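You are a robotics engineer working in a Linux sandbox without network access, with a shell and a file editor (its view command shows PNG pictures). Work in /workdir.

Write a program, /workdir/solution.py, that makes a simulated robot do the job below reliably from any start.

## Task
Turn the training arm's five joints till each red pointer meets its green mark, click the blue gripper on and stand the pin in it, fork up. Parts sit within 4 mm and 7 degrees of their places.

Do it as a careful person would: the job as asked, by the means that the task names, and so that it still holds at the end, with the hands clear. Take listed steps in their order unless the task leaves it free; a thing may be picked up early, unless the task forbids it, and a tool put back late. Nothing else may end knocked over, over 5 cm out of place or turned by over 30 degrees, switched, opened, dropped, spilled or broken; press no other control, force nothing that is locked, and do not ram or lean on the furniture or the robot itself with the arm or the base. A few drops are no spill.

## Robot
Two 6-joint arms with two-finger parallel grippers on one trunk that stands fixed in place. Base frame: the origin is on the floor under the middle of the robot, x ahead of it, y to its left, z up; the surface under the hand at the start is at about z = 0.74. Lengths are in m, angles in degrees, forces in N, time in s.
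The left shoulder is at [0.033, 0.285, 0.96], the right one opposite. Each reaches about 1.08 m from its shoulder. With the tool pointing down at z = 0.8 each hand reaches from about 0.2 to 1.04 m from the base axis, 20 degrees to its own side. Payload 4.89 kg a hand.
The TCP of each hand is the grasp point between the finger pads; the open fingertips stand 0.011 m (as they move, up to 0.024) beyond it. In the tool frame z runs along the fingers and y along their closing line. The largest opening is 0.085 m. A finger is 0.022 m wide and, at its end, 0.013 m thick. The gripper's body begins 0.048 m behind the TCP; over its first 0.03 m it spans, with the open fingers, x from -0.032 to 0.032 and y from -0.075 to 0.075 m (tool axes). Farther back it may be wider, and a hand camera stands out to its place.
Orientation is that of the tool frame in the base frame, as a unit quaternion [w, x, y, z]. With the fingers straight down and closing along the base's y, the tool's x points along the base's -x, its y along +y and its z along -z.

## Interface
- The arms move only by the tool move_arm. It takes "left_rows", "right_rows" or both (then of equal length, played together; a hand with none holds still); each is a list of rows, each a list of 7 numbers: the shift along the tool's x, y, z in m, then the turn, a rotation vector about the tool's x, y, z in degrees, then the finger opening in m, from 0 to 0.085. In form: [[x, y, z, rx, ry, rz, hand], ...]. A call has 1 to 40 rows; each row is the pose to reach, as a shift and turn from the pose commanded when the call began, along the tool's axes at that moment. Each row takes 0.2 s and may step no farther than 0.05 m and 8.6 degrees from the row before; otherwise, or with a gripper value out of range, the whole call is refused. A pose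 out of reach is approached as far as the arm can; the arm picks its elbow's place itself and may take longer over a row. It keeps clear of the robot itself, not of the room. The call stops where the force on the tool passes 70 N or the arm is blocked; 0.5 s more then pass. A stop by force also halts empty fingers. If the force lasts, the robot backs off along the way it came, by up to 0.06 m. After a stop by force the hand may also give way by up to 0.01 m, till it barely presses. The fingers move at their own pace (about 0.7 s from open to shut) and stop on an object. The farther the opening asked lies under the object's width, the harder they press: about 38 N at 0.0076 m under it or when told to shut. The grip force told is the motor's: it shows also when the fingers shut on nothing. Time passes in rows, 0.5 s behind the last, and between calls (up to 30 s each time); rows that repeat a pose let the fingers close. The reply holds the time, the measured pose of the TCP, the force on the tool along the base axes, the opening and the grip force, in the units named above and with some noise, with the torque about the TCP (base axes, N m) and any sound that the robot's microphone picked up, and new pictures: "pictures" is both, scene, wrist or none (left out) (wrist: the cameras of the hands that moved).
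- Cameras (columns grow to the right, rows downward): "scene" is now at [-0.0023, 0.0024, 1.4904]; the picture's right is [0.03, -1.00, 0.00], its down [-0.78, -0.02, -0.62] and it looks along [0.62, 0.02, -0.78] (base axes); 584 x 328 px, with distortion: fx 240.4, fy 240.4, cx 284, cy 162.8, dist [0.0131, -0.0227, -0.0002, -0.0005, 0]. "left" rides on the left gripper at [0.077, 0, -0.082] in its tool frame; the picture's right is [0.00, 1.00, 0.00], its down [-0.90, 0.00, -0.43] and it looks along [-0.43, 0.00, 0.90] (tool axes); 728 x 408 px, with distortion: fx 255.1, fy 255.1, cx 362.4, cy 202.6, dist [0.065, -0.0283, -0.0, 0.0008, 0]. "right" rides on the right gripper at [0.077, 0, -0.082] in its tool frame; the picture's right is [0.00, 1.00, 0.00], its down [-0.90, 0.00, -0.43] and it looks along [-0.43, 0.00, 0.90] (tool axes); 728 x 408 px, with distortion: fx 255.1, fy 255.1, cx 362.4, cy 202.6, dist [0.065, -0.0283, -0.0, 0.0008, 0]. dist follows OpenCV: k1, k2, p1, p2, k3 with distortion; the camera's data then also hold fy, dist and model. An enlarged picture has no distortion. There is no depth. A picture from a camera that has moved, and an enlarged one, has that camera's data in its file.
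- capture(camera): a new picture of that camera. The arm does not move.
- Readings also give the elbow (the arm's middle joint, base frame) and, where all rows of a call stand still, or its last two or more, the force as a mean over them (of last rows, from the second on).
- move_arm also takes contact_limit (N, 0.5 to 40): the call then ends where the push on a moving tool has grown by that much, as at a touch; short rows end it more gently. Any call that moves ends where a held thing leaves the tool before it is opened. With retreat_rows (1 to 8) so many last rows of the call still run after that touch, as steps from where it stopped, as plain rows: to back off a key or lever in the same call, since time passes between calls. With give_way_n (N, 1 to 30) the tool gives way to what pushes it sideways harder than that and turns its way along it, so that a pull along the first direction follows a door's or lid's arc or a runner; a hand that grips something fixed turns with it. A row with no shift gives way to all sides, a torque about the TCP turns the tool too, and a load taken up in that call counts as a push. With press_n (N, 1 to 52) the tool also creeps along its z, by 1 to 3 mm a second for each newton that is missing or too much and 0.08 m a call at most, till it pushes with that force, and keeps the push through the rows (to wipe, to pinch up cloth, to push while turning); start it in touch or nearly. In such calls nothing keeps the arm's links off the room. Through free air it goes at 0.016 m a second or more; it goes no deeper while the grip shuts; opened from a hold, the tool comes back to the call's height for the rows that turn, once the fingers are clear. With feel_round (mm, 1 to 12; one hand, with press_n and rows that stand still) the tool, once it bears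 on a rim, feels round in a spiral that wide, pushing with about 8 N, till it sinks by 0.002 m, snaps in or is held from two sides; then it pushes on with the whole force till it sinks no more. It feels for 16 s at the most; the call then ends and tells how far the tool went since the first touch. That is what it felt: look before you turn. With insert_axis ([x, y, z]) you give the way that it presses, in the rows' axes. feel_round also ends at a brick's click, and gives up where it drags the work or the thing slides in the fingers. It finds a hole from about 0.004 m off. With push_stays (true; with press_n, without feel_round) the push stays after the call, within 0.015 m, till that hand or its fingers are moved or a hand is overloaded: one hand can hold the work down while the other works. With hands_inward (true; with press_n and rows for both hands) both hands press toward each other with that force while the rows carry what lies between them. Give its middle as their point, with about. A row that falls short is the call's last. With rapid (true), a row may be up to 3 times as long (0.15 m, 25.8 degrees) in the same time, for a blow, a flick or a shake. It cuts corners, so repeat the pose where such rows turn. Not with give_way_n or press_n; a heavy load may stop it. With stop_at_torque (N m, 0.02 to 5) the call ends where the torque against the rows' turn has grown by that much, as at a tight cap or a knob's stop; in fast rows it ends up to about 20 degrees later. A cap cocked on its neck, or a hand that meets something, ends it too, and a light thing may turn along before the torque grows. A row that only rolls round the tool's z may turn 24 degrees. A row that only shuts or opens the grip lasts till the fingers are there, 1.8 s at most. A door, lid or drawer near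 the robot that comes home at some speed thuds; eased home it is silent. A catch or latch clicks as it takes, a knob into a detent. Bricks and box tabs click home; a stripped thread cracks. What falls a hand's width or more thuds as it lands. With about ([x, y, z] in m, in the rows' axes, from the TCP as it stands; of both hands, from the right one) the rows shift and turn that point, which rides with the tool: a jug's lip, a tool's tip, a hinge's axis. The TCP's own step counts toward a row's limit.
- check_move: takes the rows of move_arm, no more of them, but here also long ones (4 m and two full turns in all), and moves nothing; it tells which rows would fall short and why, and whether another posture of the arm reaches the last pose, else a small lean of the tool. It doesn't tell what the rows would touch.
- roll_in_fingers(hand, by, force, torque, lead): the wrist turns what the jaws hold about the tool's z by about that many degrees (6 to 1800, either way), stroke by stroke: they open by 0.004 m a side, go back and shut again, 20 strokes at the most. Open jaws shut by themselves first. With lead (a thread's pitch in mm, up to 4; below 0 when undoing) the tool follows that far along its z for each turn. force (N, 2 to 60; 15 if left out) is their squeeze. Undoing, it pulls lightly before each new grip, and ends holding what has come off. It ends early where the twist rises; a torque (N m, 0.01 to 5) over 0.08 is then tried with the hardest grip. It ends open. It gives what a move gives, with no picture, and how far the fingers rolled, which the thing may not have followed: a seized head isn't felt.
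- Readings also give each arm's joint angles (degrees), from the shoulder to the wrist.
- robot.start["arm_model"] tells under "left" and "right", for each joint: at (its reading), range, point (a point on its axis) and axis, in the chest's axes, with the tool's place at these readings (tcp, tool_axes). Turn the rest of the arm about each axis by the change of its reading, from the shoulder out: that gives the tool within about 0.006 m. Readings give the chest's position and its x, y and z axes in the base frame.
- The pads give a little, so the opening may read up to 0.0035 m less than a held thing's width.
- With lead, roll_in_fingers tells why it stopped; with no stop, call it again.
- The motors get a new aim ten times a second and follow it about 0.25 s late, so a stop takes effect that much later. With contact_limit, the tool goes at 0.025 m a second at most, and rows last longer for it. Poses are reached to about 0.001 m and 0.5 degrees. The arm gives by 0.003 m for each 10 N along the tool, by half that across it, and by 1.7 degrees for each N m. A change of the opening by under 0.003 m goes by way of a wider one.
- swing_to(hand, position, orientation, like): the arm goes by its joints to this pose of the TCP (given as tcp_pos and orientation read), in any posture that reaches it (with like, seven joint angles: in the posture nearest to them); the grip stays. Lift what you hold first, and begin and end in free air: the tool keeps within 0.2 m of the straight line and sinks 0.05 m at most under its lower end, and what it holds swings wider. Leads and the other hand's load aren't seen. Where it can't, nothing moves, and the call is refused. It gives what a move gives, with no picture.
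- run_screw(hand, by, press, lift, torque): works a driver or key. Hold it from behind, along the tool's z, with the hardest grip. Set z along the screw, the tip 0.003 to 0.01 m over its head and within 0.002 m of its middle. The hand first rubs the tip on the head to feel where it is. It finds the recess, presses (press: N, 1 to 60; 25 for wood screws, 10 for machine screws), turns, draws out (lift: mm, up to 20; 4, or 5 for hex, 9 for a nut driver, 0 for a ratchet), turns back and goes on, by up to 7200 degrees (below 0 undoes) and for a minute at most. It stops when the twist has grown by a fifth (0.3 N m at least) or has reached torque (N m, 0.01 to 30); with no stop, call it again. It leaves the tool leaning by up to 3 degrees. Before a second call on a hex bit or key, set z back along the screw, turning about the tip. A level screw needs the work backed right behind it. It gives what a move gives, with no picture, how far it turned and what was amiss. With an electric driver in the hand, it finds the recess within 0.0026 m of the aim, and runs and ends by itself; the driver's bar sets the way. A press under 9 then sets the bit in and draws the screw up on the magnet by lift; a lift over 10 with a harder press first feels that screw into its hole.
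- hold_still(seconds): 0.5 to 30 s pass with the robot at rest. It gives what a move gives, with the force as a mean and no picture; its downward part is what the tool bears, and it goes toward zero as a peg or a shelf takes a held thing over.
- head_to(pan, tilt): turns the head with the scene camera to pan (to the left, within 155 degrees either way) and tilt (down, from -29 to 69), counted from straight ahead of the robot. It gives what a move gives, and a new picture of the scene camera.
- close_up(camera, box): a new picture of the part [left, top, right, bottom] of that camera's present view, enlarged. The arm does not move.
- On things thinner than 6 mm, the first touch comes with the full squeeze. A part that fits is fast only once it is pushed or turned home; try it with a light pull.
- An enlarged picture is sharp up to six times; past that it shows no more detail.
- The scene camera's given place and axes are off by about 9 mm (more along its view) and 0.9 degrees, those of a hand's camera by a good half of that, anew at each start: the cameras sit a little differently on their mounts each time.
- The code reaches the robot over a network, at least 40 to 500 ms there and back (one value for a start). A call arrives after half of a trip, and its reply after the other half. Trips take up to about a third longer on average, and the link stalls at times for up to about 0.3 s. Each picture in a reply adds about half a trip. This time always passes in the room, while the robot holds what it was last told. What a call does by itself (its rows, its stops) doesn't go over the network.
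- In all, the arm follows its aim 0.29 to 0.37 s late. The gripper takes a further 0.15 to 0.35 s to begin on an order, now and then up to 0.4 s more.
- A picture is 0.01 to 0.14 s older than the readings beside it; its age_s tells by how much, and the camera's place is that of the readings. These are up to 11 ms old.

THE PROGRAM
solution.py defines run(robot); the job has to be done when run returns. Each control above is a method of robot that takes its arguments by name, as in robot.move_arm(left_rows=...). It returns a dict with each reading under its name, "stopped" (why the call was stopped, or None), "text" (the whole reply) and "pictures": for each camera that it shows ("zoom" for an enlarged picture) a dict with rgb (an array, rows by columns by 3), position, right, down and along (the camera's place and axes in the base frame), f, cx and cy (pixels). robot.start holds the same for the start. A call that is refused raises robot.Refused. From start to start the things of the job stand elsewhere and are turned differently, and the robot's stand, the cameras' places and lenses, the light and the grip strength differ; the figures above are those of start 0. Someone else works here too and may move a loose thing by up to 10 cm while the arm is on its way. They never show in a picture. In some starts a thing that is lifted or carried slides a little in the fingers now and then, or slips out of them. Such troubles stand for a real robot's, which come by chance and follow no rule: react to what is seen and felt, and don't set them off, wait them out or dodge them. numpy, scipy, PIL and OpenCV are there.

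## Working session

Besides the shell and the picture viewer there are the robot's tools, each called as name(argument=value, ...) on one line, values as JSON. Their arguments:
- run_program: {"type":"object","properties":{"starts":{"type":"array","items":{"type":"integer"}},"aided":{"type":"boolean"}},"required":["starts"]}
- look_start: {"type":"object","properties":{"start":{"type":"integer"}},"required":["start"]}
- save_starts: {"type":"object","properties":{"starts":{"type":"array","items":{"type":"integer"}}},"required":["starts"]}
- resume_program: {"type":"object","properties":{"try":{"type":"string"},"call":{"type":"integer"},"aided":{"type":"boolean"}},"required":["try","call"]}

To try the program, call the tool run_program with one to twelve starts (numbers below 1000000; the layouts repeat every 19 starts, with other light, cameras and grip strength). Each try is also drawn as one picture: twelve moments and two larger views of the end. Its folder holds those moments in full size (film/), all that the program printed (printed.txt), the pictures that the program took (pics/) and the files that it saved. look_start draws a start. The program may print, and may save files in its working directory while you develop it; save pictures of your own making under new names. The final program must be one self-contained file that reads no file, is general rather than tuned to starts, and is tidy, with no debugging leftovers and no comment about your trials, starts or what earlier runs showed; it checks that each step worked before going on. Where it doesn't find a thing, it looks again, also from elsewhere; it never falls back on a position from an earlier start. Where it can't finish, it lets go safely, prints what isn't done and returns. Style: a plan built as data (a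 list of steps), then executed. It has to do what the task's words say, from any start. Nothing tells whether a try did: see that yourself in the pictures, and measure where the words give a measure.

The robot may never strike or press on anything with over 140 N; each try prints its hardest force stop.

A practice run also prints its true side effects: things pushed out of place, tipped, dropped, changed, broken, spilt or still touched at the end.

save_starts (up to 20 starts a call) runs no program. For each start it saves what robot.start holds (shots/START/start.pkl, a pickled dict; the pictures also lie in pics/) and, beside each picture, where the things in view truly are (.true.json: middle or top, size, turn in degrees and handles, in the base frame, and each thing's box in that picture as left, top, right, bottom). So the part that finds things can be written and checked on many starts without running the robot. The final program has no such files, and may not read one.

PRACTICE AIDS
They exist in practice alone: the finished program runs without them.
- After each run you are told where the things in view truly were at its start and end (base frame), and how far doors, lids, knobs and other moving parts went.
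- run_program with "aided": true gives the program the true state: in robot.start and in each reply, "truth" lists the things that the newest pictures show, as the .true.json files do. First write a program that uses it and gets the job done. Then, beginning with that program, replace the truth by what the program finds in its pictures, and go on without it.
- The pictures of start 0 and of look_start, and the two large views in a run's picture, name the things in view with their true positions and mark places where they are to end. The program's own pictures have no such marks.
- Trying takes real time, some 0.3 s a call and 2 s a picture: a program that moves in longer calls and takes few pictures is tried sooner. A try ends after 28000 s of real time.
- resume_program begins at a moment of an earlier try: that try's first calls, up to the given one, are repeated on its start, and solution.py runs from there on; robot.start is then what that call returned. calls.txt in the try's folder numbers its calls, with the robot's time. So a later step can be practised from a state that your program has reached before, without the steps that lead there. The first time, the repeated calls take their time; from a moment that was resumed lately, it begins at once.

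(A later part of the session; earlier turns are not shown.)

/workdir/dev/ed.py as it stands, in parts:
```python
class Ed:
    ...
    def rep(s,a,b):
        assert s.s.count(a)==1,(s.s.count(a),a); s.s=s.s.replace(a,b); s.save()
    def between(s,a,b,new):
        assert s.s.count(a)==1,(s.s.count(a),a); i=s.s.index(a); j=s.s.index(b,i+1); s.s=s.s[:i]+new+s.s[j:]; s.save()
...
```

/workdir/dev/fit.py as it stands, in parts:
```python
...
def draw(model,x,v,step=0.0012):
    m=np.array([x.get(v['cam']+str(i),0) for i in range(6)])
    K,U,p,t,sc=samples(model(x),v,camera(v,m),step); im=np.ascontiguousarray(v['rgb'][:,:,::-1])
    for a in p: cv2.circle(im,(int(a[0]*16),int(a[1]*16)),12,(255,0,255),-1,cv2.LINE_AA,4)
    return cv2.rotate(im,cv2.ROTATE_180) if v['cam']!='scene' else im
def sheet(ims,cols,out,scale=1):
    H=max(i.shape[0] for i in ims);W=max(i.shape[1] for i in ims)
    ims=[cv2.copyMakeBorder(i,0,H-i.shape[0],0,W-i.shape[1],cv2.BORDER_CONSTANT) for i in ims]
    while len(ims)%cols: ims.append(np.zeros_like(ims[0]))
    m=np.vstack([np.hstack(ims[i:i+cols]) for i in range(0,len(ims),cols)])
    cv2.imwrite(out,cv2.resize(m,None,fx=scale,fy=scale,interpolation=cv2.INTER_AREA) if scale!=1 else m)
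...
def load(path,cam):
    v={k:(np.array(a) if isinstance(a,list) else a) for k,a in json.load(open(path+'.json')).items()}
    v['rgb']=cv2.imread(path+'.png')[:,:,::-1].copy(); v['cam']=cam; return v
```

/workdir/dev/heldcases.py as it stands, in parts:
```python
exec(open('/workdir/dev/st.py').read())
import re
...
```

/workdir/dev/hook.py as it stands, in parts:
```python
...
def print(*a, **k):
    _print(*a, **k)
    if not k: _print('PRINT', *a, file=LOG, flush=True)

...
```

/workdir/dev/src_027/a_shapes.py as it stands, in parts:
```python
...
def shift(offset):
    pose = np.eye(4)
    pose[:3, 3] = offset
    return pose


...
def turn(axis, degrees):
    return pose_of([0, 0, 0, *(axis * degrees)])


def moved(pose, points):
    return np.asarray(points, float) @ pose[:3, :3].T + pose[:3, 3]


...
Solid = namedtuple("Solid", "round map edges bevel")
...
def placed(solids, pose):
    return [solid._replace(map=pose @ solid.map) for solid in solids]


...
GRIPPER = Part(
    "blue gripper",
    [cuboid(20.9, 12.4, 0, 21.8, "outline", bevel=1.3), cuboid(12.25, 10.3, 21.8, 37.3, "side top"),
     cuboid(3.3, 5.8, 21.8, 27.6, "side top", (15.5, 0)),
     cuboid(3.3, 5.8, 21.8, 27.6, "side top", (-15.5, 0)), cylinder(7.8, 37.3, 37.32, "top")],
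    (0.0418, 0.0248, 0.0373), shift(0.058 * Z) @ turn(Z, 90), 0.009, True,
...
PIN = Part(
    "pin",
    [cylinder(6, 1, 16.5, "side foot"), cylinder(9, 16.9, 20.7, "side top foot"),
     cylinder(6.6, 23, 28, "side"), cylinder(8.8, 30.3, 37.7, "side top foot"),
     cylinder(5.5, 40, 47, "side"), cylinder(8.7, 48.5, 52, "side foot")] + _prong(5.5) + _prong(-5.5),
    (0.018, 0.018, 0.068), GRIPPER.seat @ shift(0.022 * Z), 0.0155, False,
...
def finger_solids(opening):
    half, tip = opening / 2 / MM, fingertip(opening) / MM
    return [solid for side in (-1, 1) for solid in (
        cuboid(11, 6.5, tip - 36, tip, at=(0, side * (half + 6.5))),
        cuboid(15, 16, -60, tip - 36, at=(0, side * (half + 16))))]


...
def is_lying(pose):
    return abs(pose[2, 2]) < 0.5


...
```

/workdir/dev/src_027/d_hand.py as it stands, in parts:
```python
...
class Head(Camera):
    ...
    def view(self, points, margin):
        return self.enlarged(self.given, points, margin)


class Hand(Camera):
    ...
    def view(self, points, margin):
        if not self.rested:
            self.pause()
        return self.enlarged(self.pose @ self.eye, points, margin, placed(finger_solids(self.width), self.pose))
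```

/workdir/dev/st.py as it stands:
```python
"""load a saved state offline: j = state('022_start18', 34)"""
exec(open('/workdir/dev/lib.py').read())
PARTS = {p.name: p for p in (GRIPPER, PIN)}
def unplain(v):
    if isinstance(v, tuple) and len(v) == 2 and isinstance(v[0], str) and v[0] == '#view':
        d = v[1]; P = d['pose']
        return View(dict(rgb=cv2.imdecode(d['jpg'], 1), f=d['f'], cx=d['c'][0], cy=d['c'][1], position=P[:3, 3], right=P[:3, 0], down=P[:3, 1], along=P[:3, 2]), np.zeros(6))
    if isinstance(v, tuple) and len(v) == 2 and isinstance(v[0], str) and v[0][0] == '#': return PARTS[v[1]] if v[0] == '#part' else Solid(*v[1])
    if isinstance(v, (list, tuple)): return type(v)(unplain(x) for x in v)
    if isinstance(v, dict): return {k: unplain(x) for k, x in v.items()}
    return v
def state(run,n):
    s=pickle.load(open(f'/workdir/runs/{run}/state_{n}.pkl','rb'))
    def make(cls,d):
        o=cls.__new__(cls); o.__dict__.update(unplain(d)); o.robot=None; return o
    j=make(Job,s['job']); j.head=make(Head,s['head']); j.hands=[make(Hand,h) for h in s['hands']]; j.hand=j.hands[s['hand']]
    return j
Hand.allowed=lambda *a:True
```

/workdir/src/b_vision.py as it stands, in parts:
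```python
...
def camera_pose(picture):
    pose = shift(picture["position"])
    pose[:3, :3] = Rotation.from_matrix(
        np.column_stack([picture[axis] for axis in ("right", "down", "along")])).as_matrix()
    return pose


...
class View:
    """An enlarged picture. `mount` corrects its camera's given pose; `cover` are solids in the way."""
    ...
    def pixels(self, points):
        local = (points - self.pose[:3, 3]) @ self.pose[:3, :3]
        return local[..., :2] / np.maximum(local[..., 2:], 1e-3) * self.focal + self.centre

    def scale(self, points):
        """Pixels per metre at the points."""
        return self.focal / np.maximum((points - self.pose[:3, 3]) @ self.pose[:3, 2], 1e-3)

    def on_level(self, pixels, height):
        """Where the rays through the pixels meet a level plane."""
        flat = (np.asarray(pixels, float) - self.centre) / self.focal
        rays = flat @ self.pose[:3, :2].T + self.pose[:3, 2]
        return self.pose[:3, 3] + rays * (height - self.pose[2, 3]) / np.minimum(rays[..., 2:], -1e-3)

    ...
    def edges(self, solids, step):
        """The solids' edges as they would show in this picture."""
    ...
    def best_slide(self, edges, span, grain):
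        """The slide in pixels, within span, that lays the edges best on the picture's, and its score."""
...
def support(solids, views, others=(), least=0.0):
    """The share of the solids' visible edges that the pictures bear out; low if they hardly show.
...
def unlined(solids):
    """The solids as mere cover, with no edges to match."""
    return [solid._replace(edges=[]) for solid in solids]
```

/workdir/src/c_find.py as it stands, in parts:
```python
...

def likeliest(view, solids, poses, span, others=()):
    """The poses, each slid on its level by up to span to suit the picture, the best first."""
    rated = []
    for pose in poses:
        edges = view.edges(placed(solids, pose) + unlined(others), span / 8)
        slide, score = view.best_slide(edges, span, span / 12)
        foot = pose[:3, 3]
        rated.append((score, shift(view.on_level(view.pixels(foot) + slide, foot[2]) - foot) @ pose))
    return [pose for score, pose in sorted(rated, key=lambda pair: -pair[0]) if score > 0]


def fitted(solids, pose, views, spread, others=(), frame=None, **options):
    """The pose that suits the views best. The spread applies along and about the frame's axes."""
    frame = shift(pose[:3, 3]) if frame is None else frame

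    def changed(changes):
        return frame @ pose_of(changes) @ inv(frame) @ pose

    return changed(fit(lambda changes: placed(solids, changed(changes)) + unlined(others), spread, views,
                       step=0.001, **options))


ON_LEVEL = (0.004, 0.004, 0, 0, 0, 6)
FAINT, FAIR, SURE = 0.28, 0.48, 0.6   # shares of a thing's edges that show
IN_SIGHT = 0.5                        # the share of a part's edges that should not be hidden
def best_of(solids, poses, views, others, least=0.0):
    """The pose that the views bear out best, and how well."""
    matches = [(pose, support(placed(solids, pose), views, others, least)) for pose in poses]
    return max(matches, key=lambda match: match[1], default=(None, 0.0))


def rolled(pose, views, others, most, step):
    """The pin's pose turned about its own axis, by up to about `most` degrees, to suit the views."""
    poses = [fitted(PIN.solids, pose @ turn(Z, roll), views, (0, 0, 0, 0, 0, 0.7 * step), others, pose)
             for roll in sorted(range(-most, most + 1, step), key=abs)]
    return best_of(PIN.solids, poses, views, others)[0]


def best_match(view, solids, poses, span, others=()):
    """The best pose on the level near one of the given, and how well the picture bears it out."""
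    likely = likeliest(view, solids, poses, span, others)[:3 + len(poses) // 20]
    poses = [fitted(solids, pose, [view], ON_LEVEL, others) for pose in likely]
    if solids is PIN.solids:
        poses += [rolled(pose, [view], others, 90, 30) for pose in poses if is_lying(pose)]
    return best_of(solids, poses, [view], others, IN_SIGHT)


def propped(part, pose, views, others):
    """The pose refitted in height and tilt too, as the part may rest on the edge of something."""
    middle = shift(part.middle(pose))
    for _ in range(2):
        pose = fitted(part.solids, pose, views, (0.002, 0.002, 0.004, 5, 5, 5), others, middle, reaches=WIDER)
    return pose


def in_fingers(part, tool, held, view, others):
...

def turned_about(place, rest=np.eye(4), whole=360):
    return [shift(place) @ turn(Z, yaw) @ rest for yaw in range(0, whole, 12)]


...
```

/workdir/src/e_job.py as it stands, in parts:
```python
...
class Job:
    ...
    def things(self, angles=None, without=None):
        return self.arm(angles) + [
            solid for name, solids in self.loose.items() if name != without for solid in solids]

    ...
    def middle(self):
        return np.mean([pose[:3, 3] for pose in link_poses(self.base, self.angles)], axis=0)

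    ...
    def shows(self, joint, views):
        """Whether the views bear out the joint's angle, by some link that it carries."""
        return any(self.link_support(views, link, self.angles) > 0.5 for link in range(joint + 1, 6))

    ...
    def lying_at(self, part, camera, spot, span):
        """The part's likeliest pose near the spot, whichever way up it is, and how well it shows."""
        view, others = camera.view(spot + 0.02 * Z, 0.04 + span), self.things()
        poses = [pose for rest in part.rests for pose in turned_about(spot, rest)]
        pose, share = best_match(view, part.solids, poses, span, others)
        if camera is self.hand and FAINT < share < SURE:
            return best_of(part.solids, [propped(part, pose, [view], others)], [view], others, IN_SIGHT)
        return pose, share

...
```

View /tmp/a.png

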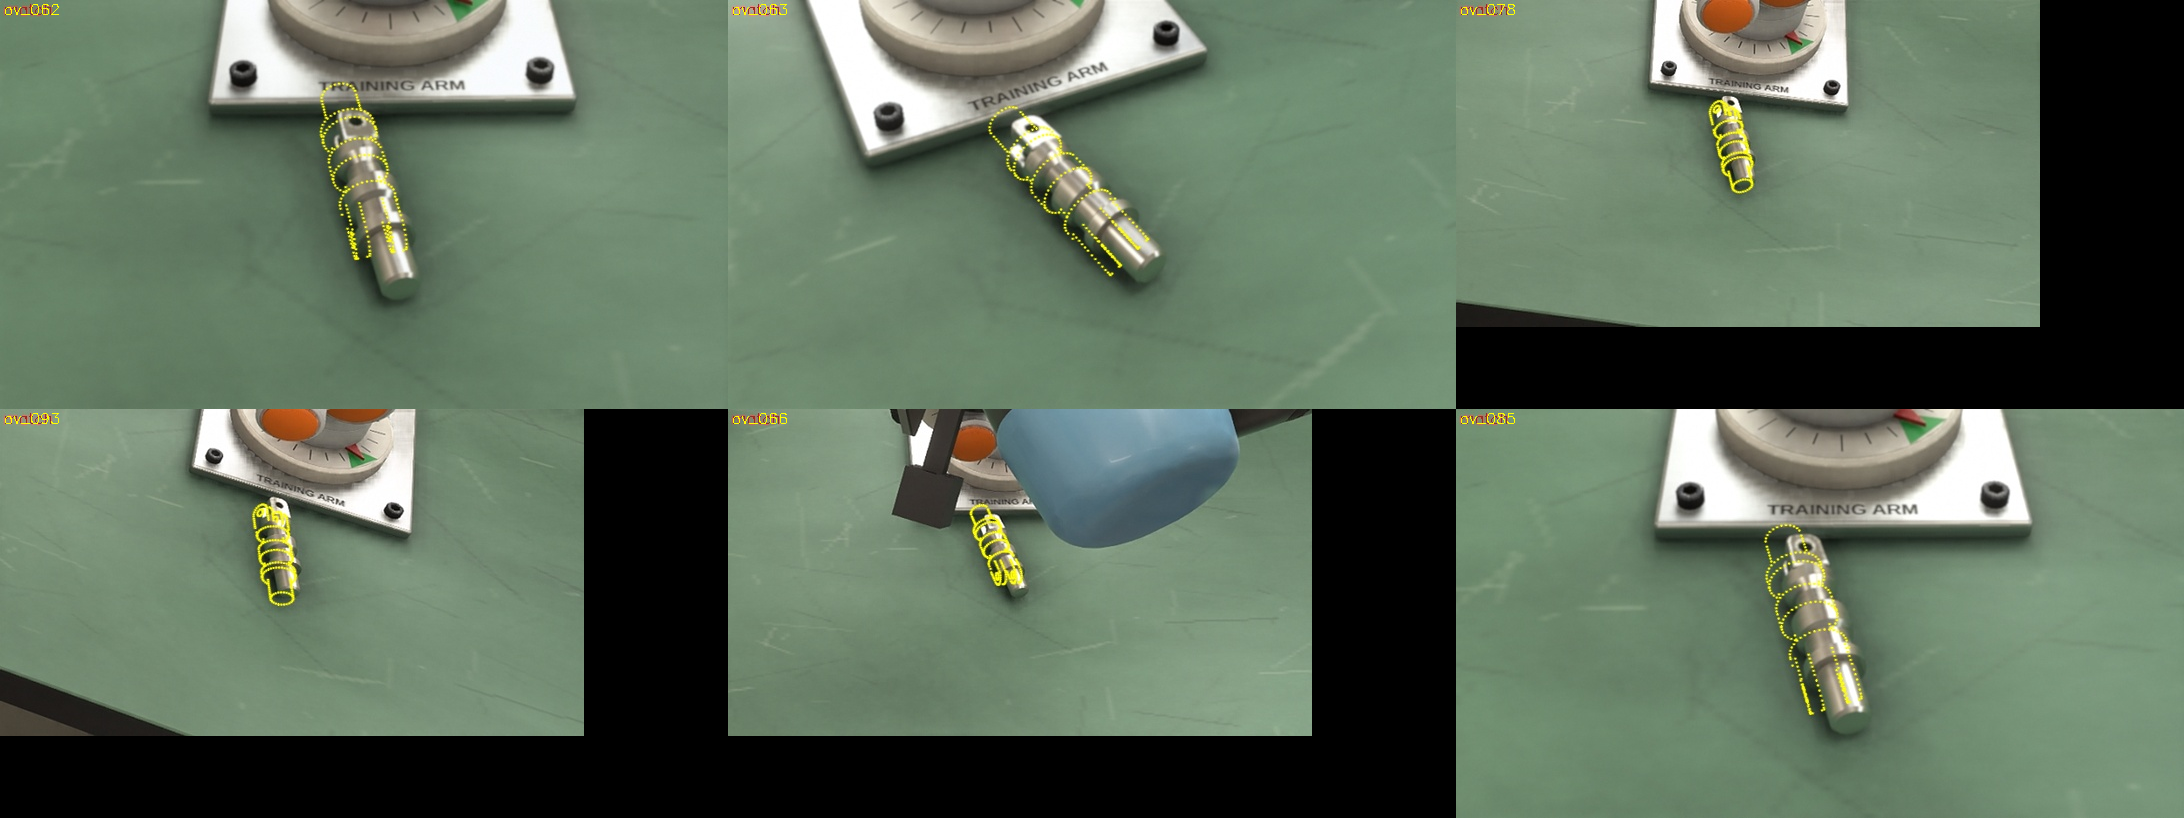

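```bash
cd /workdir && export OMP_NUM_THREADS=1 && sed -n '516,530p' runs/029_start4/calls.txt | cut -c1-110; cat > dev/t8.py <<'EOF'
exec(open('/workdir/dev/st.py').read())
import time
j=state('029_start4',31); h=j.hand
fs=[f for f in sorted(glob.glob('runs/029_start4/pics/*_zoom.png'),key=lambda f:int(f.split('/')[-1].split('_')[0])) if 516<=int(f.split('/')[-1].split('_')[0])<=545]
V=[]
for f in fs:
    p=load(f)
    if p['rgb'].shape[1]>600: V.append(View(p,h.mount)); print(f)
others=j.things()
truth=shift((0.694,-0.152,0.7485))@turn(Z,17)@turn(Y,90)@shift((0,0,-0.034))
ims=[]
for v in V[:2]:
    for roll in (0,30,60,90,120,150):
        p=fitted(PIN.solids,truth@turn(Z,roll),[v],ON_LEVEL,others)
        e=v.edges(placed(PIN.solids,p)+unlined(others),0.02/8)
        print(roll,PIN.middle(p),'%.2f'%support(placed(PIN.solids,p),[v],others,IN_SIGHT),v.best_slide(e,0.02,0.02/12))
        if roll==0: ims.append(draw(v,placed(PIN.solids,p),0.001))
    poses=[pose for rest in PIN.rests for pose in turned_about(np.array([0.68,-0.15,j.table]),rest)]
    R=[]
    for pose in poses:
        e=v.edges(placed(PIN.solids,pose)+unlined(others),0.02/8); s,sc=v.best_slide(e,0.02,0.02/12)
        R.append((round(sc,2),round(np.degrees(np.arctan2(pose[1,2],pose[0,2]))),(s/v.scale(pose[:3,3])*1000).round()))
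    print(sorted(R,key=lambda r:-r[0])[:10])
sheet('/tmp/a.png',ims,2)
EOF
timeout 300 python3 dev/t8.py
```

```text
516 807.4 s check_move
517 815.0 s move_arm
518 816.1 s head_to
519 816.2 s close_up
520 816.4 s close_up
521 817.0 s close_up
522 818.0 s close_up
523 819.1 s close_up
524 820.8 s check_move
525 825.4 s move_arm
526 826.5 s hold_still
527 826.6 s close_up
528 831.3 s check_move
529 832.7 s move_arm
530 833.8 s hold_still
runs/029_start4/pics/527_zoom.png
runs/029_start4/pics/528_zoom.png
runs/029_start4/pics/532_zoom.png
runs/029_start4/pics/533_zoom.png
runs/029_start4/pics/537_zoom.png
runs/029_start4/pics/538_zoom.png
runs/029_start4/pics/543_zoom.png
0 [ 0.695 -0.152  0.749] 0.01 (array([22., 12.]), 0.12082338571712431)
30 [ 0.694 -0.154  0.749] 0.04 (array([18., -8.]), 0.011795636541501628)
60 [ 0.695 -0.153  0.749] 0.03 (array([-12., -22.]), 0.008805525063365962)
90 [ 0.696 -0.152  0.749] 0.02 (array([-16., -24.]), 0.014922956024509862)
120 [ 0.694 -0.152  0.749] 0.01 (array([24., 16.]), 0.025027250183771787)
150 [ 0.694 -0.152  0.749] 0.00 (array([18., 14.]), 0.047768704391844705)
[(0.13, 0, array([20., 21.])), (0.12, 0, array([20., 21.])), (0.1, 0, array([18., 21.])), (0.1, 0, array([21., 21.])), (0.1, 0, array([18., 21.])), (0.1, 0, array([21., 21.])), (0.09, 0, array([23., 21.])), (0.09, 0, array([23., 21.])), (0.07, -144, array([18., 14.])), (0.07, -132, array([13., 19.]))]
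0 [ 0.694 -0.152  0.749] 0.00 (array([28., 16.]), 0.3980104934182832)
30 [ 0.693 -0.152  0.749] 0.01 (array([30., 16.]), 0.22612340243489756)
60 [ 0.695 -0.153  0.749] 0.02 (array([28., 30.]), 0.14420645892321574)
90 [ 0.694 -0.152  0.749] 0.00 (array([16., 30.]), 0.12857287576812879)
120 [ 0.694 -0.152  0.749] 0.03 (array([20., 18.]), 0.43555177357597413)
150 [ 0.695 -0.152  0.749] 0.01 (array([26., 18.]), 0.27153929940555427)
[(0.0, 0, array([0., 0.])), (0.0, 0, array([0., 0.])), (0.0, 0, array([0., 0.])), (0.0, 0, array([0., 0.])), (0.0, 0, array([0., 0.])), (0.0, 0, array([0., 0.])), (0.0, 0, array([0., 0.])), (0.0, 0, array([0., 0.])), (0.0, 0, array([0., 0.])), (0.0, 0, array([0., 0.]))]
```

View /tmp/a.png

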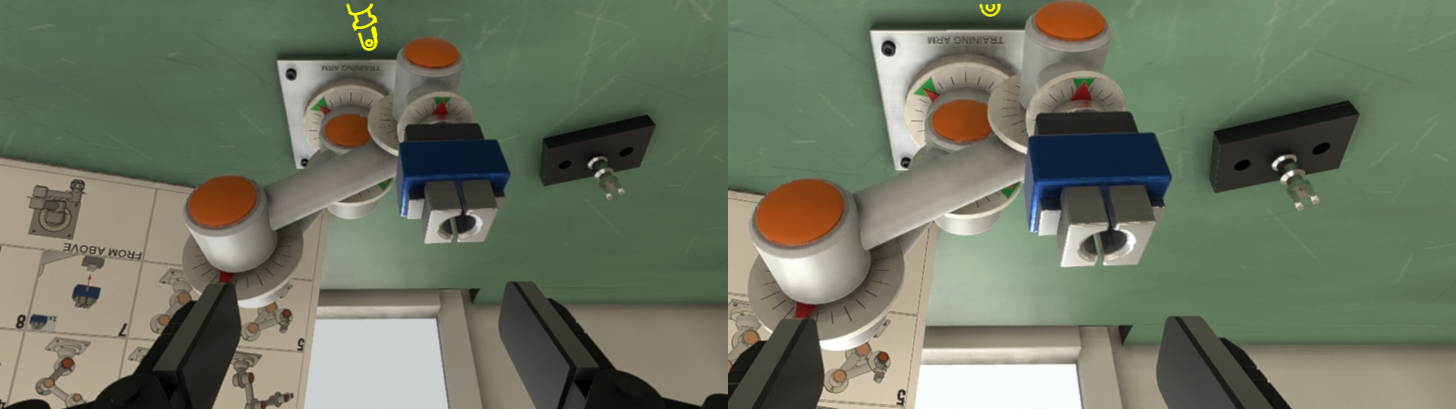

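```bash
cd /workdir && export OMP_NUM_THREADS=1 && cat >> dev/st.py <<'EOF'
def pics_at(run,place,j,most=0.3,first=0):
    """hand close-ups centred on a place"""
    out=[]
    for f in sorted(glob.glob(f'/workdir/runs/{run}/pics/*_zoom.json'),key=lambda f:int(f.split('/')[-1].split('_')[0])):
        p=json.load(open(f)); l=moved(inv(camera_pose(p)),place)
        if int(f.split('/')[-1].split('_')[0])<first or not 0<l[2]<most: continue
        px=l[:2]/l[2]*p['f']+(p['cx'],p['cy'])
        if norm(px-(364,204))<120: out.append(f.replace('.json','.png'))
    return out
EOF
sed -i 's|^fs=.*|fs=pics_at("029_start4",(0.694,-0.152,0.7485),j,first=560)[:4]|' dev/t8.py; timeout 300 python3 dev/t8.py
```

```text
/workdir/runs/029_start4/pics/575_zoom.png
/workdir/runs/029_start4/pics/579_zoom.png
/workdir/runs/029_start4/pics/613_zoom.png
/workdir/runs/029_start4/pics/638_zoom.png
0 [ 0.694 -0.152  0.749] 0.25 (array([-25.,  20.]), 0.23446034596549561)
30 [ 0.693 -0.152  0.749] 0.24 (array([-5., 10.]), 0.27401949087575583)
60 [ 0.694 -0.152  0.749] 0.28 (array([-5., 10.]), 0.2557357713550037)
90 [ 0.694 -0.152  0.749] 0.25 (array([-5., 10.]), 0.290758580679862)
120 [ 0.695 -0.153  0.749] 0.25 (array([-5.,  5.]), 0.2581569579330245)
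150 [ 0.694 -0.153  0.749] 0.26 (array([ 0., 15.]), 0.2283731635740131)
[(0.36, 0, array([-11., -20.])), (0.36, 0, array([-11., -20.])), (0.32, 0, array([-11.,  -9.])), (0.32, 0, array([-11., -20.])), (0.32, 0, array([-11.,  -9.])), (0.32, 0, array([-11., -20.])), (0.29, 12, array([-7., 16.])), (0.28, 0, array([-11., -22.])), (0.28, 0, array([-11., -22.])), (0.27, 0, array([-13.,  -9.]))]
0 [ 0.695 -0.152  0.749] 0.25 (array([-10.,   5.]), 0.25601688613267837)
30 [ 0.695 -0.152  0.749] 0.28 (array([-10.,   5.]), 0.23993937688673084)
60 [ 0.695 -0.152  0.749] 0.29 (array([-10.,   0.]), 0.2877046447863006)
90 [ 0.695 -0.152  0.749] 0.23 (array([-5.,  5.]), 0.203445158509801)
120 [ 0.696 -0.152  0.749] 0.27 (array([-10.,   0.]), 0.22405459433444122)
150 [ 0.695 -0.152  0.749] 0.26 (array([-10.,   5.]), 0.2438601879928051)
[(0.25, -168, array([ 5., 19.])), (0.2, 12, array([ 1., 12.])), (0.19, 0, array([7., 7.])), (0.19, -156, array([ 2., 16.])), (0.17, 0, array([-2., -5.])), (0.17, 0, array([-16., -15.])), (0.17, 0, array([-18., -13.])), (0.17, 0, array([-16., -13.])), (0.17, 0, array([-2., -5.])), (0.17, 0, array([-16., -15.]))]
```

View /tmp/a.png

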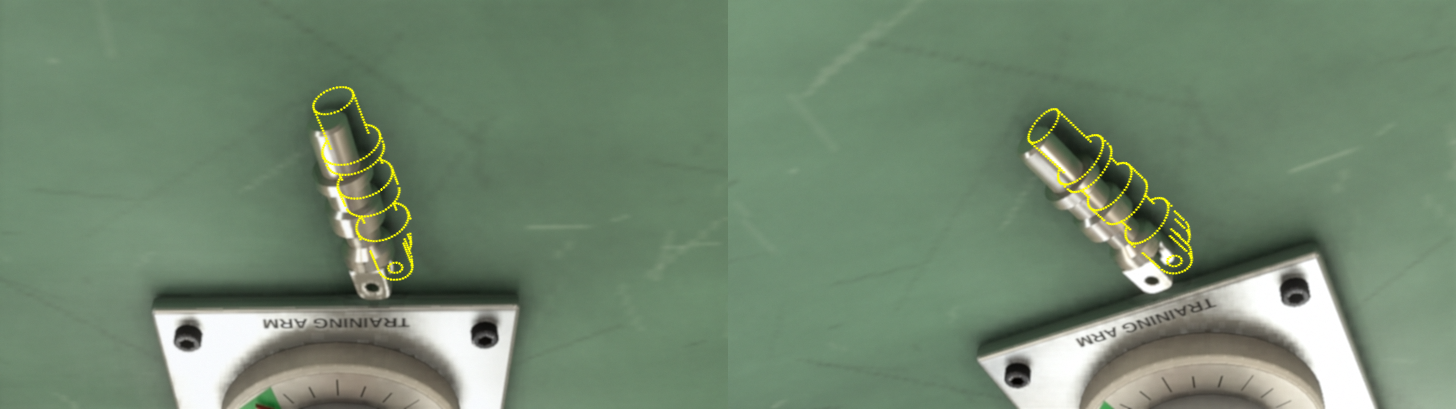

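```bash
cd /workdir && export OMP_NUM_THREADS=1 && sed -i 's|h=j.hand$|print(j.hand.name); h=j.hands[0]; j.base=h.base|' dev/t8.py; timeout 300 python3 dev/t8.py | tail -16
```

```text
/workdir/runs/029_start4/pics/613_zoom.png
/workdir/runs/029_start4/pics/638_zoom.png
0 [ 0.693 -0.152  0.749] 0.69 (array([  5., -15.]), 0.2630861041787317)
30 [ 0.693 -0.152  0.749] 0.62 (array([  5., -15.]), 0.3029408984669275)
60 [ 0.693 -0.152  0.749] 0.65 (array([  5., -15.]), 0.23745564561934387)
90 [ 0.693 -0.152  0.749] 0.62 (array([ 10., -15.]), 0.29009620310675044)
120 [ 0.693 -0.152  0.749] 0.63 (array([  5., -15.]), 0.27150353605743094)
150 [ 0.693 -0.152  0.749] 0.67 (array([  5., -15.]), 0.26498156837194475)
[(0.32, 0, array([ -6., -15.])), (0.32, 0, array([ -6., -15.])), (0.31, 0, array([ -6., -22.])), (0.3, 0, array([ -6., -22.])), (0.3, -168, array([ 3., 18.])), (0.29, 0, array([ -7., -15.])), (0.28, 0, array([ -7., -15.])), (0.28, 180, array([ 2., 15.])), (0.25, 0, array([ -6., -17.])), (0.25, 0, array([ -7., -17.]))]
0 [ 0.693 -0.152  0.749] 0.68 (array([  5., -15.]), 0.26542495320302806)
30 [ 0.693 -0.152  0.749] 0.66 (array([  5., -15.]), 0.2584786930209407)
60 [ 0.693 -0.152  0.749] 0.59 (array([  5., -15.]), 0.29944157087391987)
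90 [ 0.693 -0.152  0.749] 0.65 (array([  5., -15.]), 0.27345866878537534)
120 [ 0.693 -0.152  0.749] 0.61 (array([  5., -15.]), 0.2441279548023824)
150 [ 0.693 -0.152  0.749] 0.65 (array([  5., -15.]), 0.2923008929306887)
[(0.25, -168, array([10., 13.])), (0.21, 12, array([6., 7.])), (0.21, -24, array([12.,  3.])), (0.2, 180, array([11., 16.])), (0.19, -120, array([17.,  5.])), (0.18, 0, array([-13., -18.])), (0.18, 0, array([-13., -18.])), (0.18, 24, array([-17., -10.])), (0.18, 168, array([16., 18.])), (0.18, -156, array([11., 10.]))]
```

View /tmp/a.png

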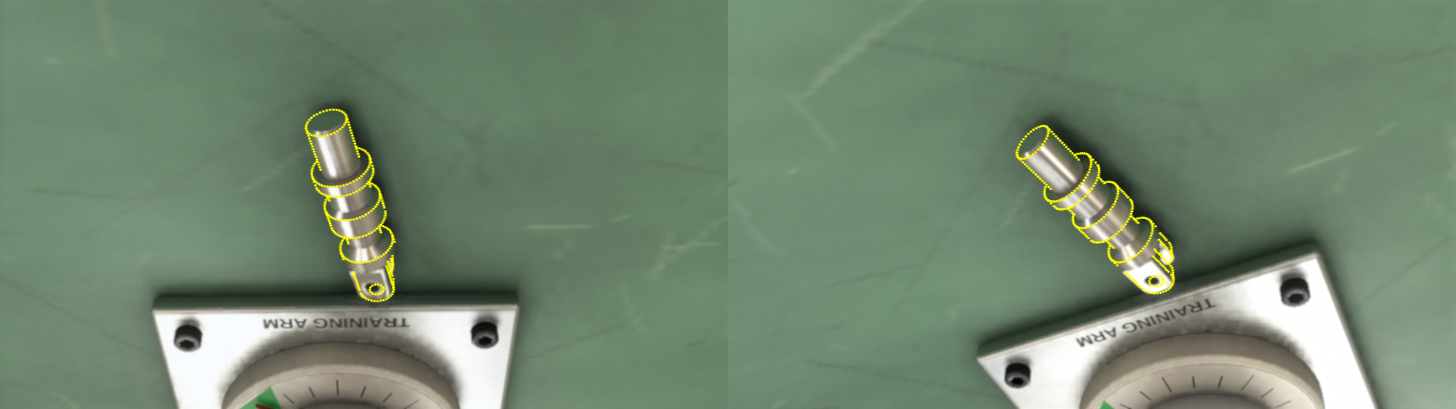

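```bash
cd /workdir && export OMP_NUM_THREADS=1 && cat runs/029_start4/pics/575_zoom.json | cut -c1-600; echo; grep -h 'FOUND pin' runs/02[0-9]_*/log.txt /dev/null -H | grep -v 'axis \[-\?0\. *-\?0\. *1\.\]' | sed 's/  */ /g; s/\[ /[/g; s/runs.//; s/.log.txt:FOUND pin//' | cut -c1-120; du -sh runs; df -h . | tail -1
```

```text
{"position": [0.5057, -0.1496, 0.971], "right": [0.006, 1.0, 0.0045], "down": [0.6437, -0.0074, 0.7653], "along": [0.7653, -0.0017, -0.6437], "f": 946.3, "cx": 369.2, "cy": 362.6, "age_s": 0.111}

022_start14 [563.1 72.3 750.2] axis [-0.1 0.99 -0.1 ] true [0.563, 0.073, 0.754] t 1276.4
022_start16 [515.4 69.1 747.1] axis [-0.91 -0.4 -0.07] true [0.515, 0.068, 0.749] t 1082.1
022_start16 [514.9 69. 748.1] axis [-0.91 -0.41 0. ] true [0.515, 0.068, 0.749] t 1715.0
022_start16 [453.7 140.4 748.9] axis [0.03 1. -0.04] true [0.454, 0.14, 0.749] t 2177.4
022_start18 [335. -22.6 748.9] axis [-0.79 0.61 0. ] true [0.336, -0.023, 0.749] t 1605.8
022_start18 [343.6 -92.9 747.7] axis [-0.08 -1. 0. ] true [0.344, -0.092, 0.749] t 1785.3
022_start18 [343.6 -92.8 747.7] axis [-0.08 -1. 0. ] true [0.344, -0.092, 0.749] t 1953.0
027_start40 [534. 293. 751.2] axis [0.91 0.42 -0.02] true None t 517.0
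029_start14 [635.9 103.1 748.5] axis [0.5 -0.87 0. ] true [0.637, 0.104, 0.749] t 1077.9
029_start14 [636.6 103.5 748.5] axis [0.52 -0.85 0. ] true [0.637, 0.104, 0.749] t 1866.0
029_start14 [576.3 -256. 745.7] axis [-1. -0.01 -0.04] true [0.575, -0.255, 0.749] t 2490.8
029_start14 [558.6 -251.8 748.5] axis [-1. 0. 0.] true [0.559, -0.251, 0.749] t 2975.7
029_start14 [617.9 -98.6 773.4] axis [0.03 0.04 1. ] true [0.643, -0.096, 0.749] t 3442.8
029_start16 [548.1 153.4 748.1] axis [0.65 -0.76 0. ] true [0.548, 0.153, 0.749] t 1091.2
029_start16 [458. -299.9 748.1] axis [-0.06 -1. 0. ] true [0.459, -0.3, 0.749] t 1559.2
2.7G	runs
/dev/vda        252G  4.4G   77G   6% /
```

```bash
cd /workdir && export OMP_NUM_THREADS=1 && cat > dev/mkpins.py <<'EOF'
exec(open('/workdir/dev/st.py').read())
import re
C=[('022_start14',(.563,.073,.754),(-.1,.99,-.1)),('022_start16',(.515,.068,.749),(-.91,-.4,0)),('022_start16',(.454,.14,.749),(.03,1,0)),
('022_start18',(.336,-.023,.749),(-.79,.61,0)),('022_start18',(.344,-.092,.749),(-.08,-1,0)),('027_start40',(.533,.293,.749),(.91,.42,0)),
('029_start14',(.637,.104,.749),(.5,-.87,0)),('029_start14',(.575,-.255,.749),(-1,0,0)),('029_start14',(.559,-.251,.749),(-1,0,0)),
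('029_start14',(.643,-.096,.749),(.97,.24,0)),('029_start14',(.643,-.096,.749),(-.97,-.24,0)),('029_start16',(.548,.153,.749),(.65,-.76,0)),('029_start16',(.459,-.3,.749),(-.06,-1,0)),('029_start4',(.694,-.152,.749),(.956,.29,0))]
out=[]
for run,c,ax in C:
    n=max(int(f.split('_')[-1][:-4]) for f in glob.glob(f'/workdir/runs/{run}/state_*.pkl')); j=state(run,n)
    j.loose.pop('pin',None); got=0
    for f in pics_at(run,c,j):
        p=load(f)
        if p['rgb'].shape[1]<600: continue
        best=(0,)
        for h in j.hands:
            if h.base is None: continue
            j.base=h.base; others=j.things()
            v=View(p,h.mount,placed(finger_solids(0.085),camera_pose(p)@inv(h.eye)))
            t=shift(c)@turn(Z,np.degrees(np.arctan2(ax[1],ax[0])))@turn(Y,90-np.degrees(np.arcsin(ax[2])))@shift((0,0,-0.034))
            q=fitted(PIN.solids,t,[v],ON_LEVEL,others)
            s=support(placed(PIN.solids,q),[v],others,IN_SIGHT)
            if s>0.45:
                q=rolled(q,[v],others,90,30); s=support(placed(PIN.solids,q),[v],others,IN_SIGHT)
                if s>best[0] and norm(PIN.middle(q)-c)<0.003: best=(s,dict(run=run,f=f,mount=h.mount,cover=[tuple(x) for x in v.cover],others=[tuple(x) for x in others],pose=q,table=j.table,share=s))
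        if best[0]>0.55:
            out.append(best[1]); got+=1; print(run,f.split('/')[-1],'%.2f'%best[0],end='; ')
            if got==3: break
    print()
pickle.dump(out,open('/workdir/dev/pinset.pkl','wb')); print(len(out))
EOF
timeout 560 python3 dev/mkpins.py
```

```text
022_start14 592_zoom.png 0.72; 022_start14 602_zoom.png 0.59; 022_start14 619_zoom.png 0.57; 
022_start16 610_zoom.png 0.72; 022_start16 614_zoom.png 0.71; 022_start16 1262_zoom.png 0.71; 
022_start16 2013_zoom.png 0.75; 022_start16 2024_zoom.png 0.82; 022_start16 2028_zoom.png 0.81; 
022_start18 792_zoom.png 0.72; 022_start18 796_zoom.png 0.77; 022_start18 817_zoom.png 0.74; 
022_start18 977_zoom.png 0.73; 022_start18 988_zoom.png 0.80; 022_start18 992_zoom.png 0.80; 
027_start40 368_zoom.png 0.69; 027_start40 372_zoom.png 0.67; 027_start40 383_zoom.png 0.75; 
029_start14 520_zoom.png 0.84; 029_start14 524_zoom.png 0.70; 029_start14 571_zoom.png 0.78; 
029_start14 3162_zoom.png 0.65; 029_start14 3906_zoom.png 0.74; 029_start14 3910_zoom.png 0.75; 
029_start14 3947_zoom.png 0.61; 029_start14 3951_zoom.png 0.71; 029_start14 3984_zoom.png 0.76; 
029_start14 4064_zoom.png 0.77; 029_start14 4088_zoom.png 0.80; 029_start14 4155_zoom.png 0.66; 

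029_start16 980_zoom.png 0.85; 029_start16 1720_zoom.png 0.83; 029_start16 1724_zoom.png 0.77; 
029_start16 1763_zoom.png 0.70; 029_start16 1803_zoom.png 0.86; 029_start16 1807_zoom.png 0.79; 
029_start4 575_zoom.png 0.71; 029_start4 579_zoom.png 0.75; 029_start4 613_zoom.png 0.74; 
39
```

```bash
cd /workdir && export OMP_NUM_THREADS=1 && cat > dev/t9.py <<'EOF'
exec(open('/workdir/dev/lib.py').read())
import time
S=pickle.load(open('/workdir/dev/pinset.pkl','rb'))
def pinset():
    rng=np.random.default_rng(0)
    for c in S:
        v=View(load(c['f']),c['mount'],[Solid(*x) for x in c['cover']])
        spot=np.r_[PIN.middle(c['pose'])[:2]+rng.uniform(-.013,.013,2),c['table']]
        yield c,v,[Solid(*x) for x in c['others']],spot
def ok(c,p): return p is not None and norm(PIN.middle(p)-PIN.middle(c['pose']))<0.003 and p[:3,2]@c['pose'][:3,2]>0.98
def trial(f):
    t=time.time(); bad=[]
    for k,(c,v,others,spot) in enumerate(pinset()):
        p,s=f(v,others,spot)
        if not(ok(c,p) and s>SURE): bad.append('%d:%s%.2f/%.2f'%(k,'' if ok(c,p) else 'X',s,c['share']))
    print(f.__name__,len(S)-len(bad),'of',len(S),'%.1fs each'%((time.time()-t)/len(S)),*bad,flush=True)
def now(v,others,spot):
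    return best_match(v,PIN.solids,[pose for rest in PIN.rests for pose in turned_about(spot,rest)],0.02,others)
if len(sys.argv)==1: trial(now)
EOF
timeout 560 python3 dev/t9.py
```

```text
now 12 of 39 3.5s each 0:X0.29/0.72 1:X0.35/0.59 2:X0.44/0.57 3:0.59/0.72 5:X0.28/0.71 6:0.56/0.75 7:X0.42/0.82 8:X0.42/0.81 10:0.48/0.77 11:X0.45/0.74 13:X0.50/0.80 18:X0.46/0.84 19:X0.42/0.70 21:X0.43/0.65 22:X0.45/0.74 25:0.46/0.71 26:0.42/0.76 27:X0.39/0.77 28:X0.46/0.80 29:X0.29/0.66 31:X0.52/0.83 33:X0.48/0.70 34:X0.52/0.86 35:X0.32/0.79 36:X0.47/0.71 37:X0.41/0.75 38:X0.48/0.74
```

```bash
cd /workdir && export OMP_NUM_THREADS=1 && cat > dev/t10.py <<'EOF'
import sys; sys.argv=['',1]
exec(open('/workdir/dev/t9.py').read())
def rated(view,solids,poses,span,grain,others,step=0.002):
    out=[]
    for pose in poses:
        edges=view.edges(placed(solids,pose)+unlined(others),step)
        slide,score=view.best_slide(edges,span,grain)
        m=moved(pose,(0,0,0.034))
        out.append((score,shift(view.on_level(view.pixels(m)+slide,m[2])-m)@pose))
    return sorted(out,key=lambda p:-p[0])
def mk(step,grain,n,roll=(0,)):
    def f(v,others,spot):
        poses=[shift(spot)@turn(Z,y)@PIN.rests[1]@turn(Z,r) for y in range(0,360,step) for r in roll]
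        R=[p for s,p in rated(v,PIN.solids,poses,0.02,grain,others)[:n]]
        R=[p for s,p in rated(v,PIN.solids,R,0.012,0.0005,others)]
        P=[fitted(PIN.solids,p,[v],ON_LEVEL,others,shift(PIN.middle(p))) for p in R]
        p,s=best_of(PIN.solids,P,[v],others,IN_SIGHT)
        return best_of(PIN.solids,[p,rolled(p,[v],others,90,30)],[v],others,IN_SIGHT)
    f.__name__=f'flow {step} {grain} {n}'
    return f
k=int(os.environ['K']) if (os:=__import__('os')) else 0
if k==0: trial(mk(6,0.0008,8))
if k==1: trial(mk(4,0.0005,8))
EOF
(K=0 timeout 560 python3 dev/t10.py & K=1 timeout 560 python3 dev/t10.py; wait)
```

```text
flow 6 0.0008 8 33 of 39 4.1s each 0:X0.58/0.72 1:X0.45/0.59 2:X0.55/0.57 3:0.57/0.72 10:0.57/0.77 38:X0.46/0.74
flow 4 0.0005 8 33 of 39 12.8s each 0:X0.58/0.72 1:X0.52/0.59 2:X0.59/0.57 10:0.58/0.77 36:0.52/0.71 38:0.59/0.74
```

```bash
cd /workdir && export OMP_NUM_THREADS=1 && python3 - <<'EOF'
exec(open('/workdir/dev/ed.py').read())
e=Ed('src/c_find.py')
e.between('def likeliest(','def fitted(','''def likeliest(view, solids, poses, span, others=(), steps=12):
    """The poses, each slid on its level by up to span, in so many steps, to suit the picture; the best first."""
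    rated = []
    for pose in poses:
        edges = view.edges(placed(solids, pose) + unlined(others), 1.5 * span / steps)
        slide, score = view.best_slide(edges, span, span / steps)
        foot = pose[:3, 3]
        rated.append((score, shift(view.on_level(view.pixels(foot) + slide, foot[2]) - foot) @ pose))
    return [pose for score, pose in sorted(rated, key=lambda pair: -pair[0]) if score > 0]


''')
e.between('def best_match(','def propped(','''def best_match(view, solids, poses, span, others=()):
    """The best pose on the level near one of the given, and how well the picture bears it out.

    A lying pin gleams in streaks that mislead a coarse search, and may have rolled any way.
    """
    tricky = solids is PIN.solids and is_lying(poses[0])
    poses = likeliest(view, solids, poses, span, others, 25 if tricky else 12)[:3 + len(poses) // 12]
    if tricky:
        poses = likeliest(view, solids, poses, 0.6 * span, others, 24)
    poses = [fitted(solids, pose, [view], ON_LEVEL, others) for pose in poses]
    if tricky and poses:
        poses.append(rolled(best_of(solids, poses, [view], others, IN_SIGHT)[0], [view], others, 90, 30))
        poses.append(fitted(solids, poses[-1], [view], ON_LEVEL, others))
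    return best_of(solids, poses, [view], others, IN_SIGHT)


''')
e.rep('''def turned_about(place, rest=np.eye(4), whole=360):
    return [shift(place) @ turn(Z, yaw) @ rest for yaw in range(0, whole, 12)]
''','''def fallen(part, view, spot, span, others):
    """The part's likeliest pose near the spot, whichever way up it is, and how well it shows."""
    matches = [best_match(view, part.solids, turned_about(spot, rest, step=6 if is_lying(rest) else 12), span, others)
               for rest in part.rests]
    return max(matches, key=lambda match: match[1])


def turned_about(place, rest=np.eye(4), whole=360, step=12):
    return [shift(place) @ turn(Z, yaw) @ rest for yaw in range(0, whole, step)]
''')
e=Ed('src/e_job.py')
e.rep('''        """The part's likeliest pose near the spot, whichever way up it is, and how well it shows."""
''','')
e.rep('''        poses = [pose for rest in part.rests for pose in turned_about(spot, rest)]
        pose, share = best_match(view, part.solids, poses, span, others)
''','''        pose, share = fallen(part, view, spot, span, others)
''')
EOF
cat > dev/t10.py <<'EOF'
import sys; sys.argv=['',1]
exec(open('/workdir/dev/t9.py').read())
def new(v,others,spot):
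    p,s=fallen(PIN,v,spot,0.02,others)
    if FAINT<s<SURE: return best_of(PIN.solids,[propped(PIN,p,[v],others)],[v],others,IN_SIGHT)
    return p,s
trial(new)
EOF
timeout 560 python3 dev/t10.py &
grep -h 'FOUND blue' runs/02[0-9]_*/log.txt /dev/null -H | grep -v 'axis \[-\?0\. *-\?0\. *1\.\]' | sed 's/  */ /g; s/\[ /[/g; s/runs.//; s/.log.txt:FOUND blue gripper//' | cut -c1-120; wait
```

```text
022_start14 [471.3 -236.9 751. ] axis [-0.55 -0.83 0. ] true [0.471, -0.236, 0.752] t 664.4
022_start16 [400.8 47.1 759.8] axis [-0.17 0.99 0. ] true [0.401, 0.047, 0.761] t 458.8
022_start16 [349.9 78.1 751.3] axis [0.99 0.16 0. ] true [0.35, 0.078, 0.752] t 580.0
022_start18 [591.5 -278.8 759.4] axis [-0.84 0.55 0. ] true [0.592, -0.279, 0.761] t 581.5
022_start18 [346.3 194.7 750.9] axis [-0.9 -0.43 0. ] true [0.346, 0.194, 0.752] t 810.8
029_start14 [512.3 -80.2 751. ] axis [-0.91 0.4 0. ] true [0.512, -0.08, 0.752] t 483.5
029_start14 [512.8 -80.2 751. ] axis [-0.92 0.4 0. ] true [0.512, -0.08, 0.752] t 617.1
029_start16 [354.8 -78.6 751.3] axis [-0.03 1. 0. ] true [0.354, -0.08, 0.752] t 445.8
029_start16 [334.4 -66.1 760.6] axis [0.45 0.89 0. ] true [0.335, -0.067, 0.761] t 610.6
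029_start16 [334.7 -66.1 759.8] axis [0.46 0.89 0. ] true [0.335, -0.067, 0.761] t 793.2
029_start4 [676.8 -397.8 750.7] axis [-0.49 -0.87 0. ] true [0.677, -0.398, 0.752] t 471.3
029_start4 [683.9 -402.1 750.7] axis [-0.48 -0.88 0. ] true [0.684, -0.402, 0.752] t 560.6
029_start5 [185.9 -405.6 758.1] axis [-0. 0. -1.] true [0.18, -0.406, 0.752] t 906.5
029_start5 [186.7 -405.9 758.1] axis [-0. -0. -1.] true [0.18, -0.407, 0.752] t 1628.4
new 36 of 39 4.7s each 0:X0.65/0.72 1:X0.48/0.59 2:X0.56/0.57
```

```bash
cd /workdir && export OMP_NUM_THREADS=1 && cat > dev/mkgr.py <<'EOF'
exec(open('/workdir/dev/st.py').read())
C=[('022_start14',(.471,-.236,.752),(-.55,-.83)),('022_start16',(.401,.047,.761),(-.17,.99)),('022_start16',(.35,.078,.752),(.99,.16)),('022_start18',(.592,-.279,.761),(-.84,.55)),
('022_start18',(.346,.194,.752),(-.9,-.43)),('029_start14',(.512,-.08,.752),(-.91,.4)),('029_start16',(.354,-.08,.752),(-.03,1)),('029_start16',(.335,-.067,.761),(.45,.89)),
('029_start4',(.677,-.398,.752),(-.49,-.87)),('029_start4',(.684,-.402,.752),(-.48,-.88))]
out=[]
for run,c,ax in C:
    n=max(int(f.split('_')[-1][:-4]) for f in glob.glob(f'/workdir/runs/{run}/state_*.pkl')); j=state(run,n)
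    j.loose.pop('blue gripper',None); got=0; j.mounted=[]
    for f in pics_at(run,c,j):
        p=load(f)
        if p['rgb'].shape[1]<600: continue
        best=(0,)
        for h in j.hands:
            if h.base is None: continue
            j.base=h.base; others=j.things()
            v=View(p,h.mount,placed(finger_solids(0.085),camera_pose(p)@inv(h.eye)))
            t=shift(np.array(c)-(0,0,.001))@turn(Z,np.degrees(np.arctan2(ax[1],ax[0])))@turn(Y,90)@turn(Z,90*(c[2]<.755))@shift((0,0,-0.0187))
            q=fitted(GRIPPER.solids,t,[v],ON_LEVEL,others)
            s=support(placed(GRIPPER.solids,q),[v],others,IN_SIGHT)
            if s>best[0] and norm(GRIPPER.middle(q)-c)<0.003: best=(s,dict(run=run,f=f,mount=h.mount,cover=[tuple(x) for x in v.cover],others=[tuple(x) for x in others],pose=q,table=j.table,share=s))
        if best[0]>0.55:
            out.append(best[1]); got+=1
            if got==3: break
pickle.dump(out,open('/workdir/dev/grset.pkl','wb')); print(len(out))
EOF
timeout 200 python3 dev/mkgr.py; sed 's/pinset.pkl/grset.pkl/; s/PIN/GRIPPER/g; s/^if len.*//' dev/t9.py > dev/t11.py; cat >> dev/t11.py <<'EOF'
def new(v,others,spot):
    p,s=fallen(GRIPPER,v,spot,0.02,others)
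    if FAINT<s<SURE: return best_of(GRIPPER.solids,[propped(GRIPPER,p,[v],others)],[v],others,IN_SIGHT)
    return p,s
trial(new)
EOF
timeout 360 python3 dev/t11.py
```

```text
30
new 30 of 30 4.2s each
```

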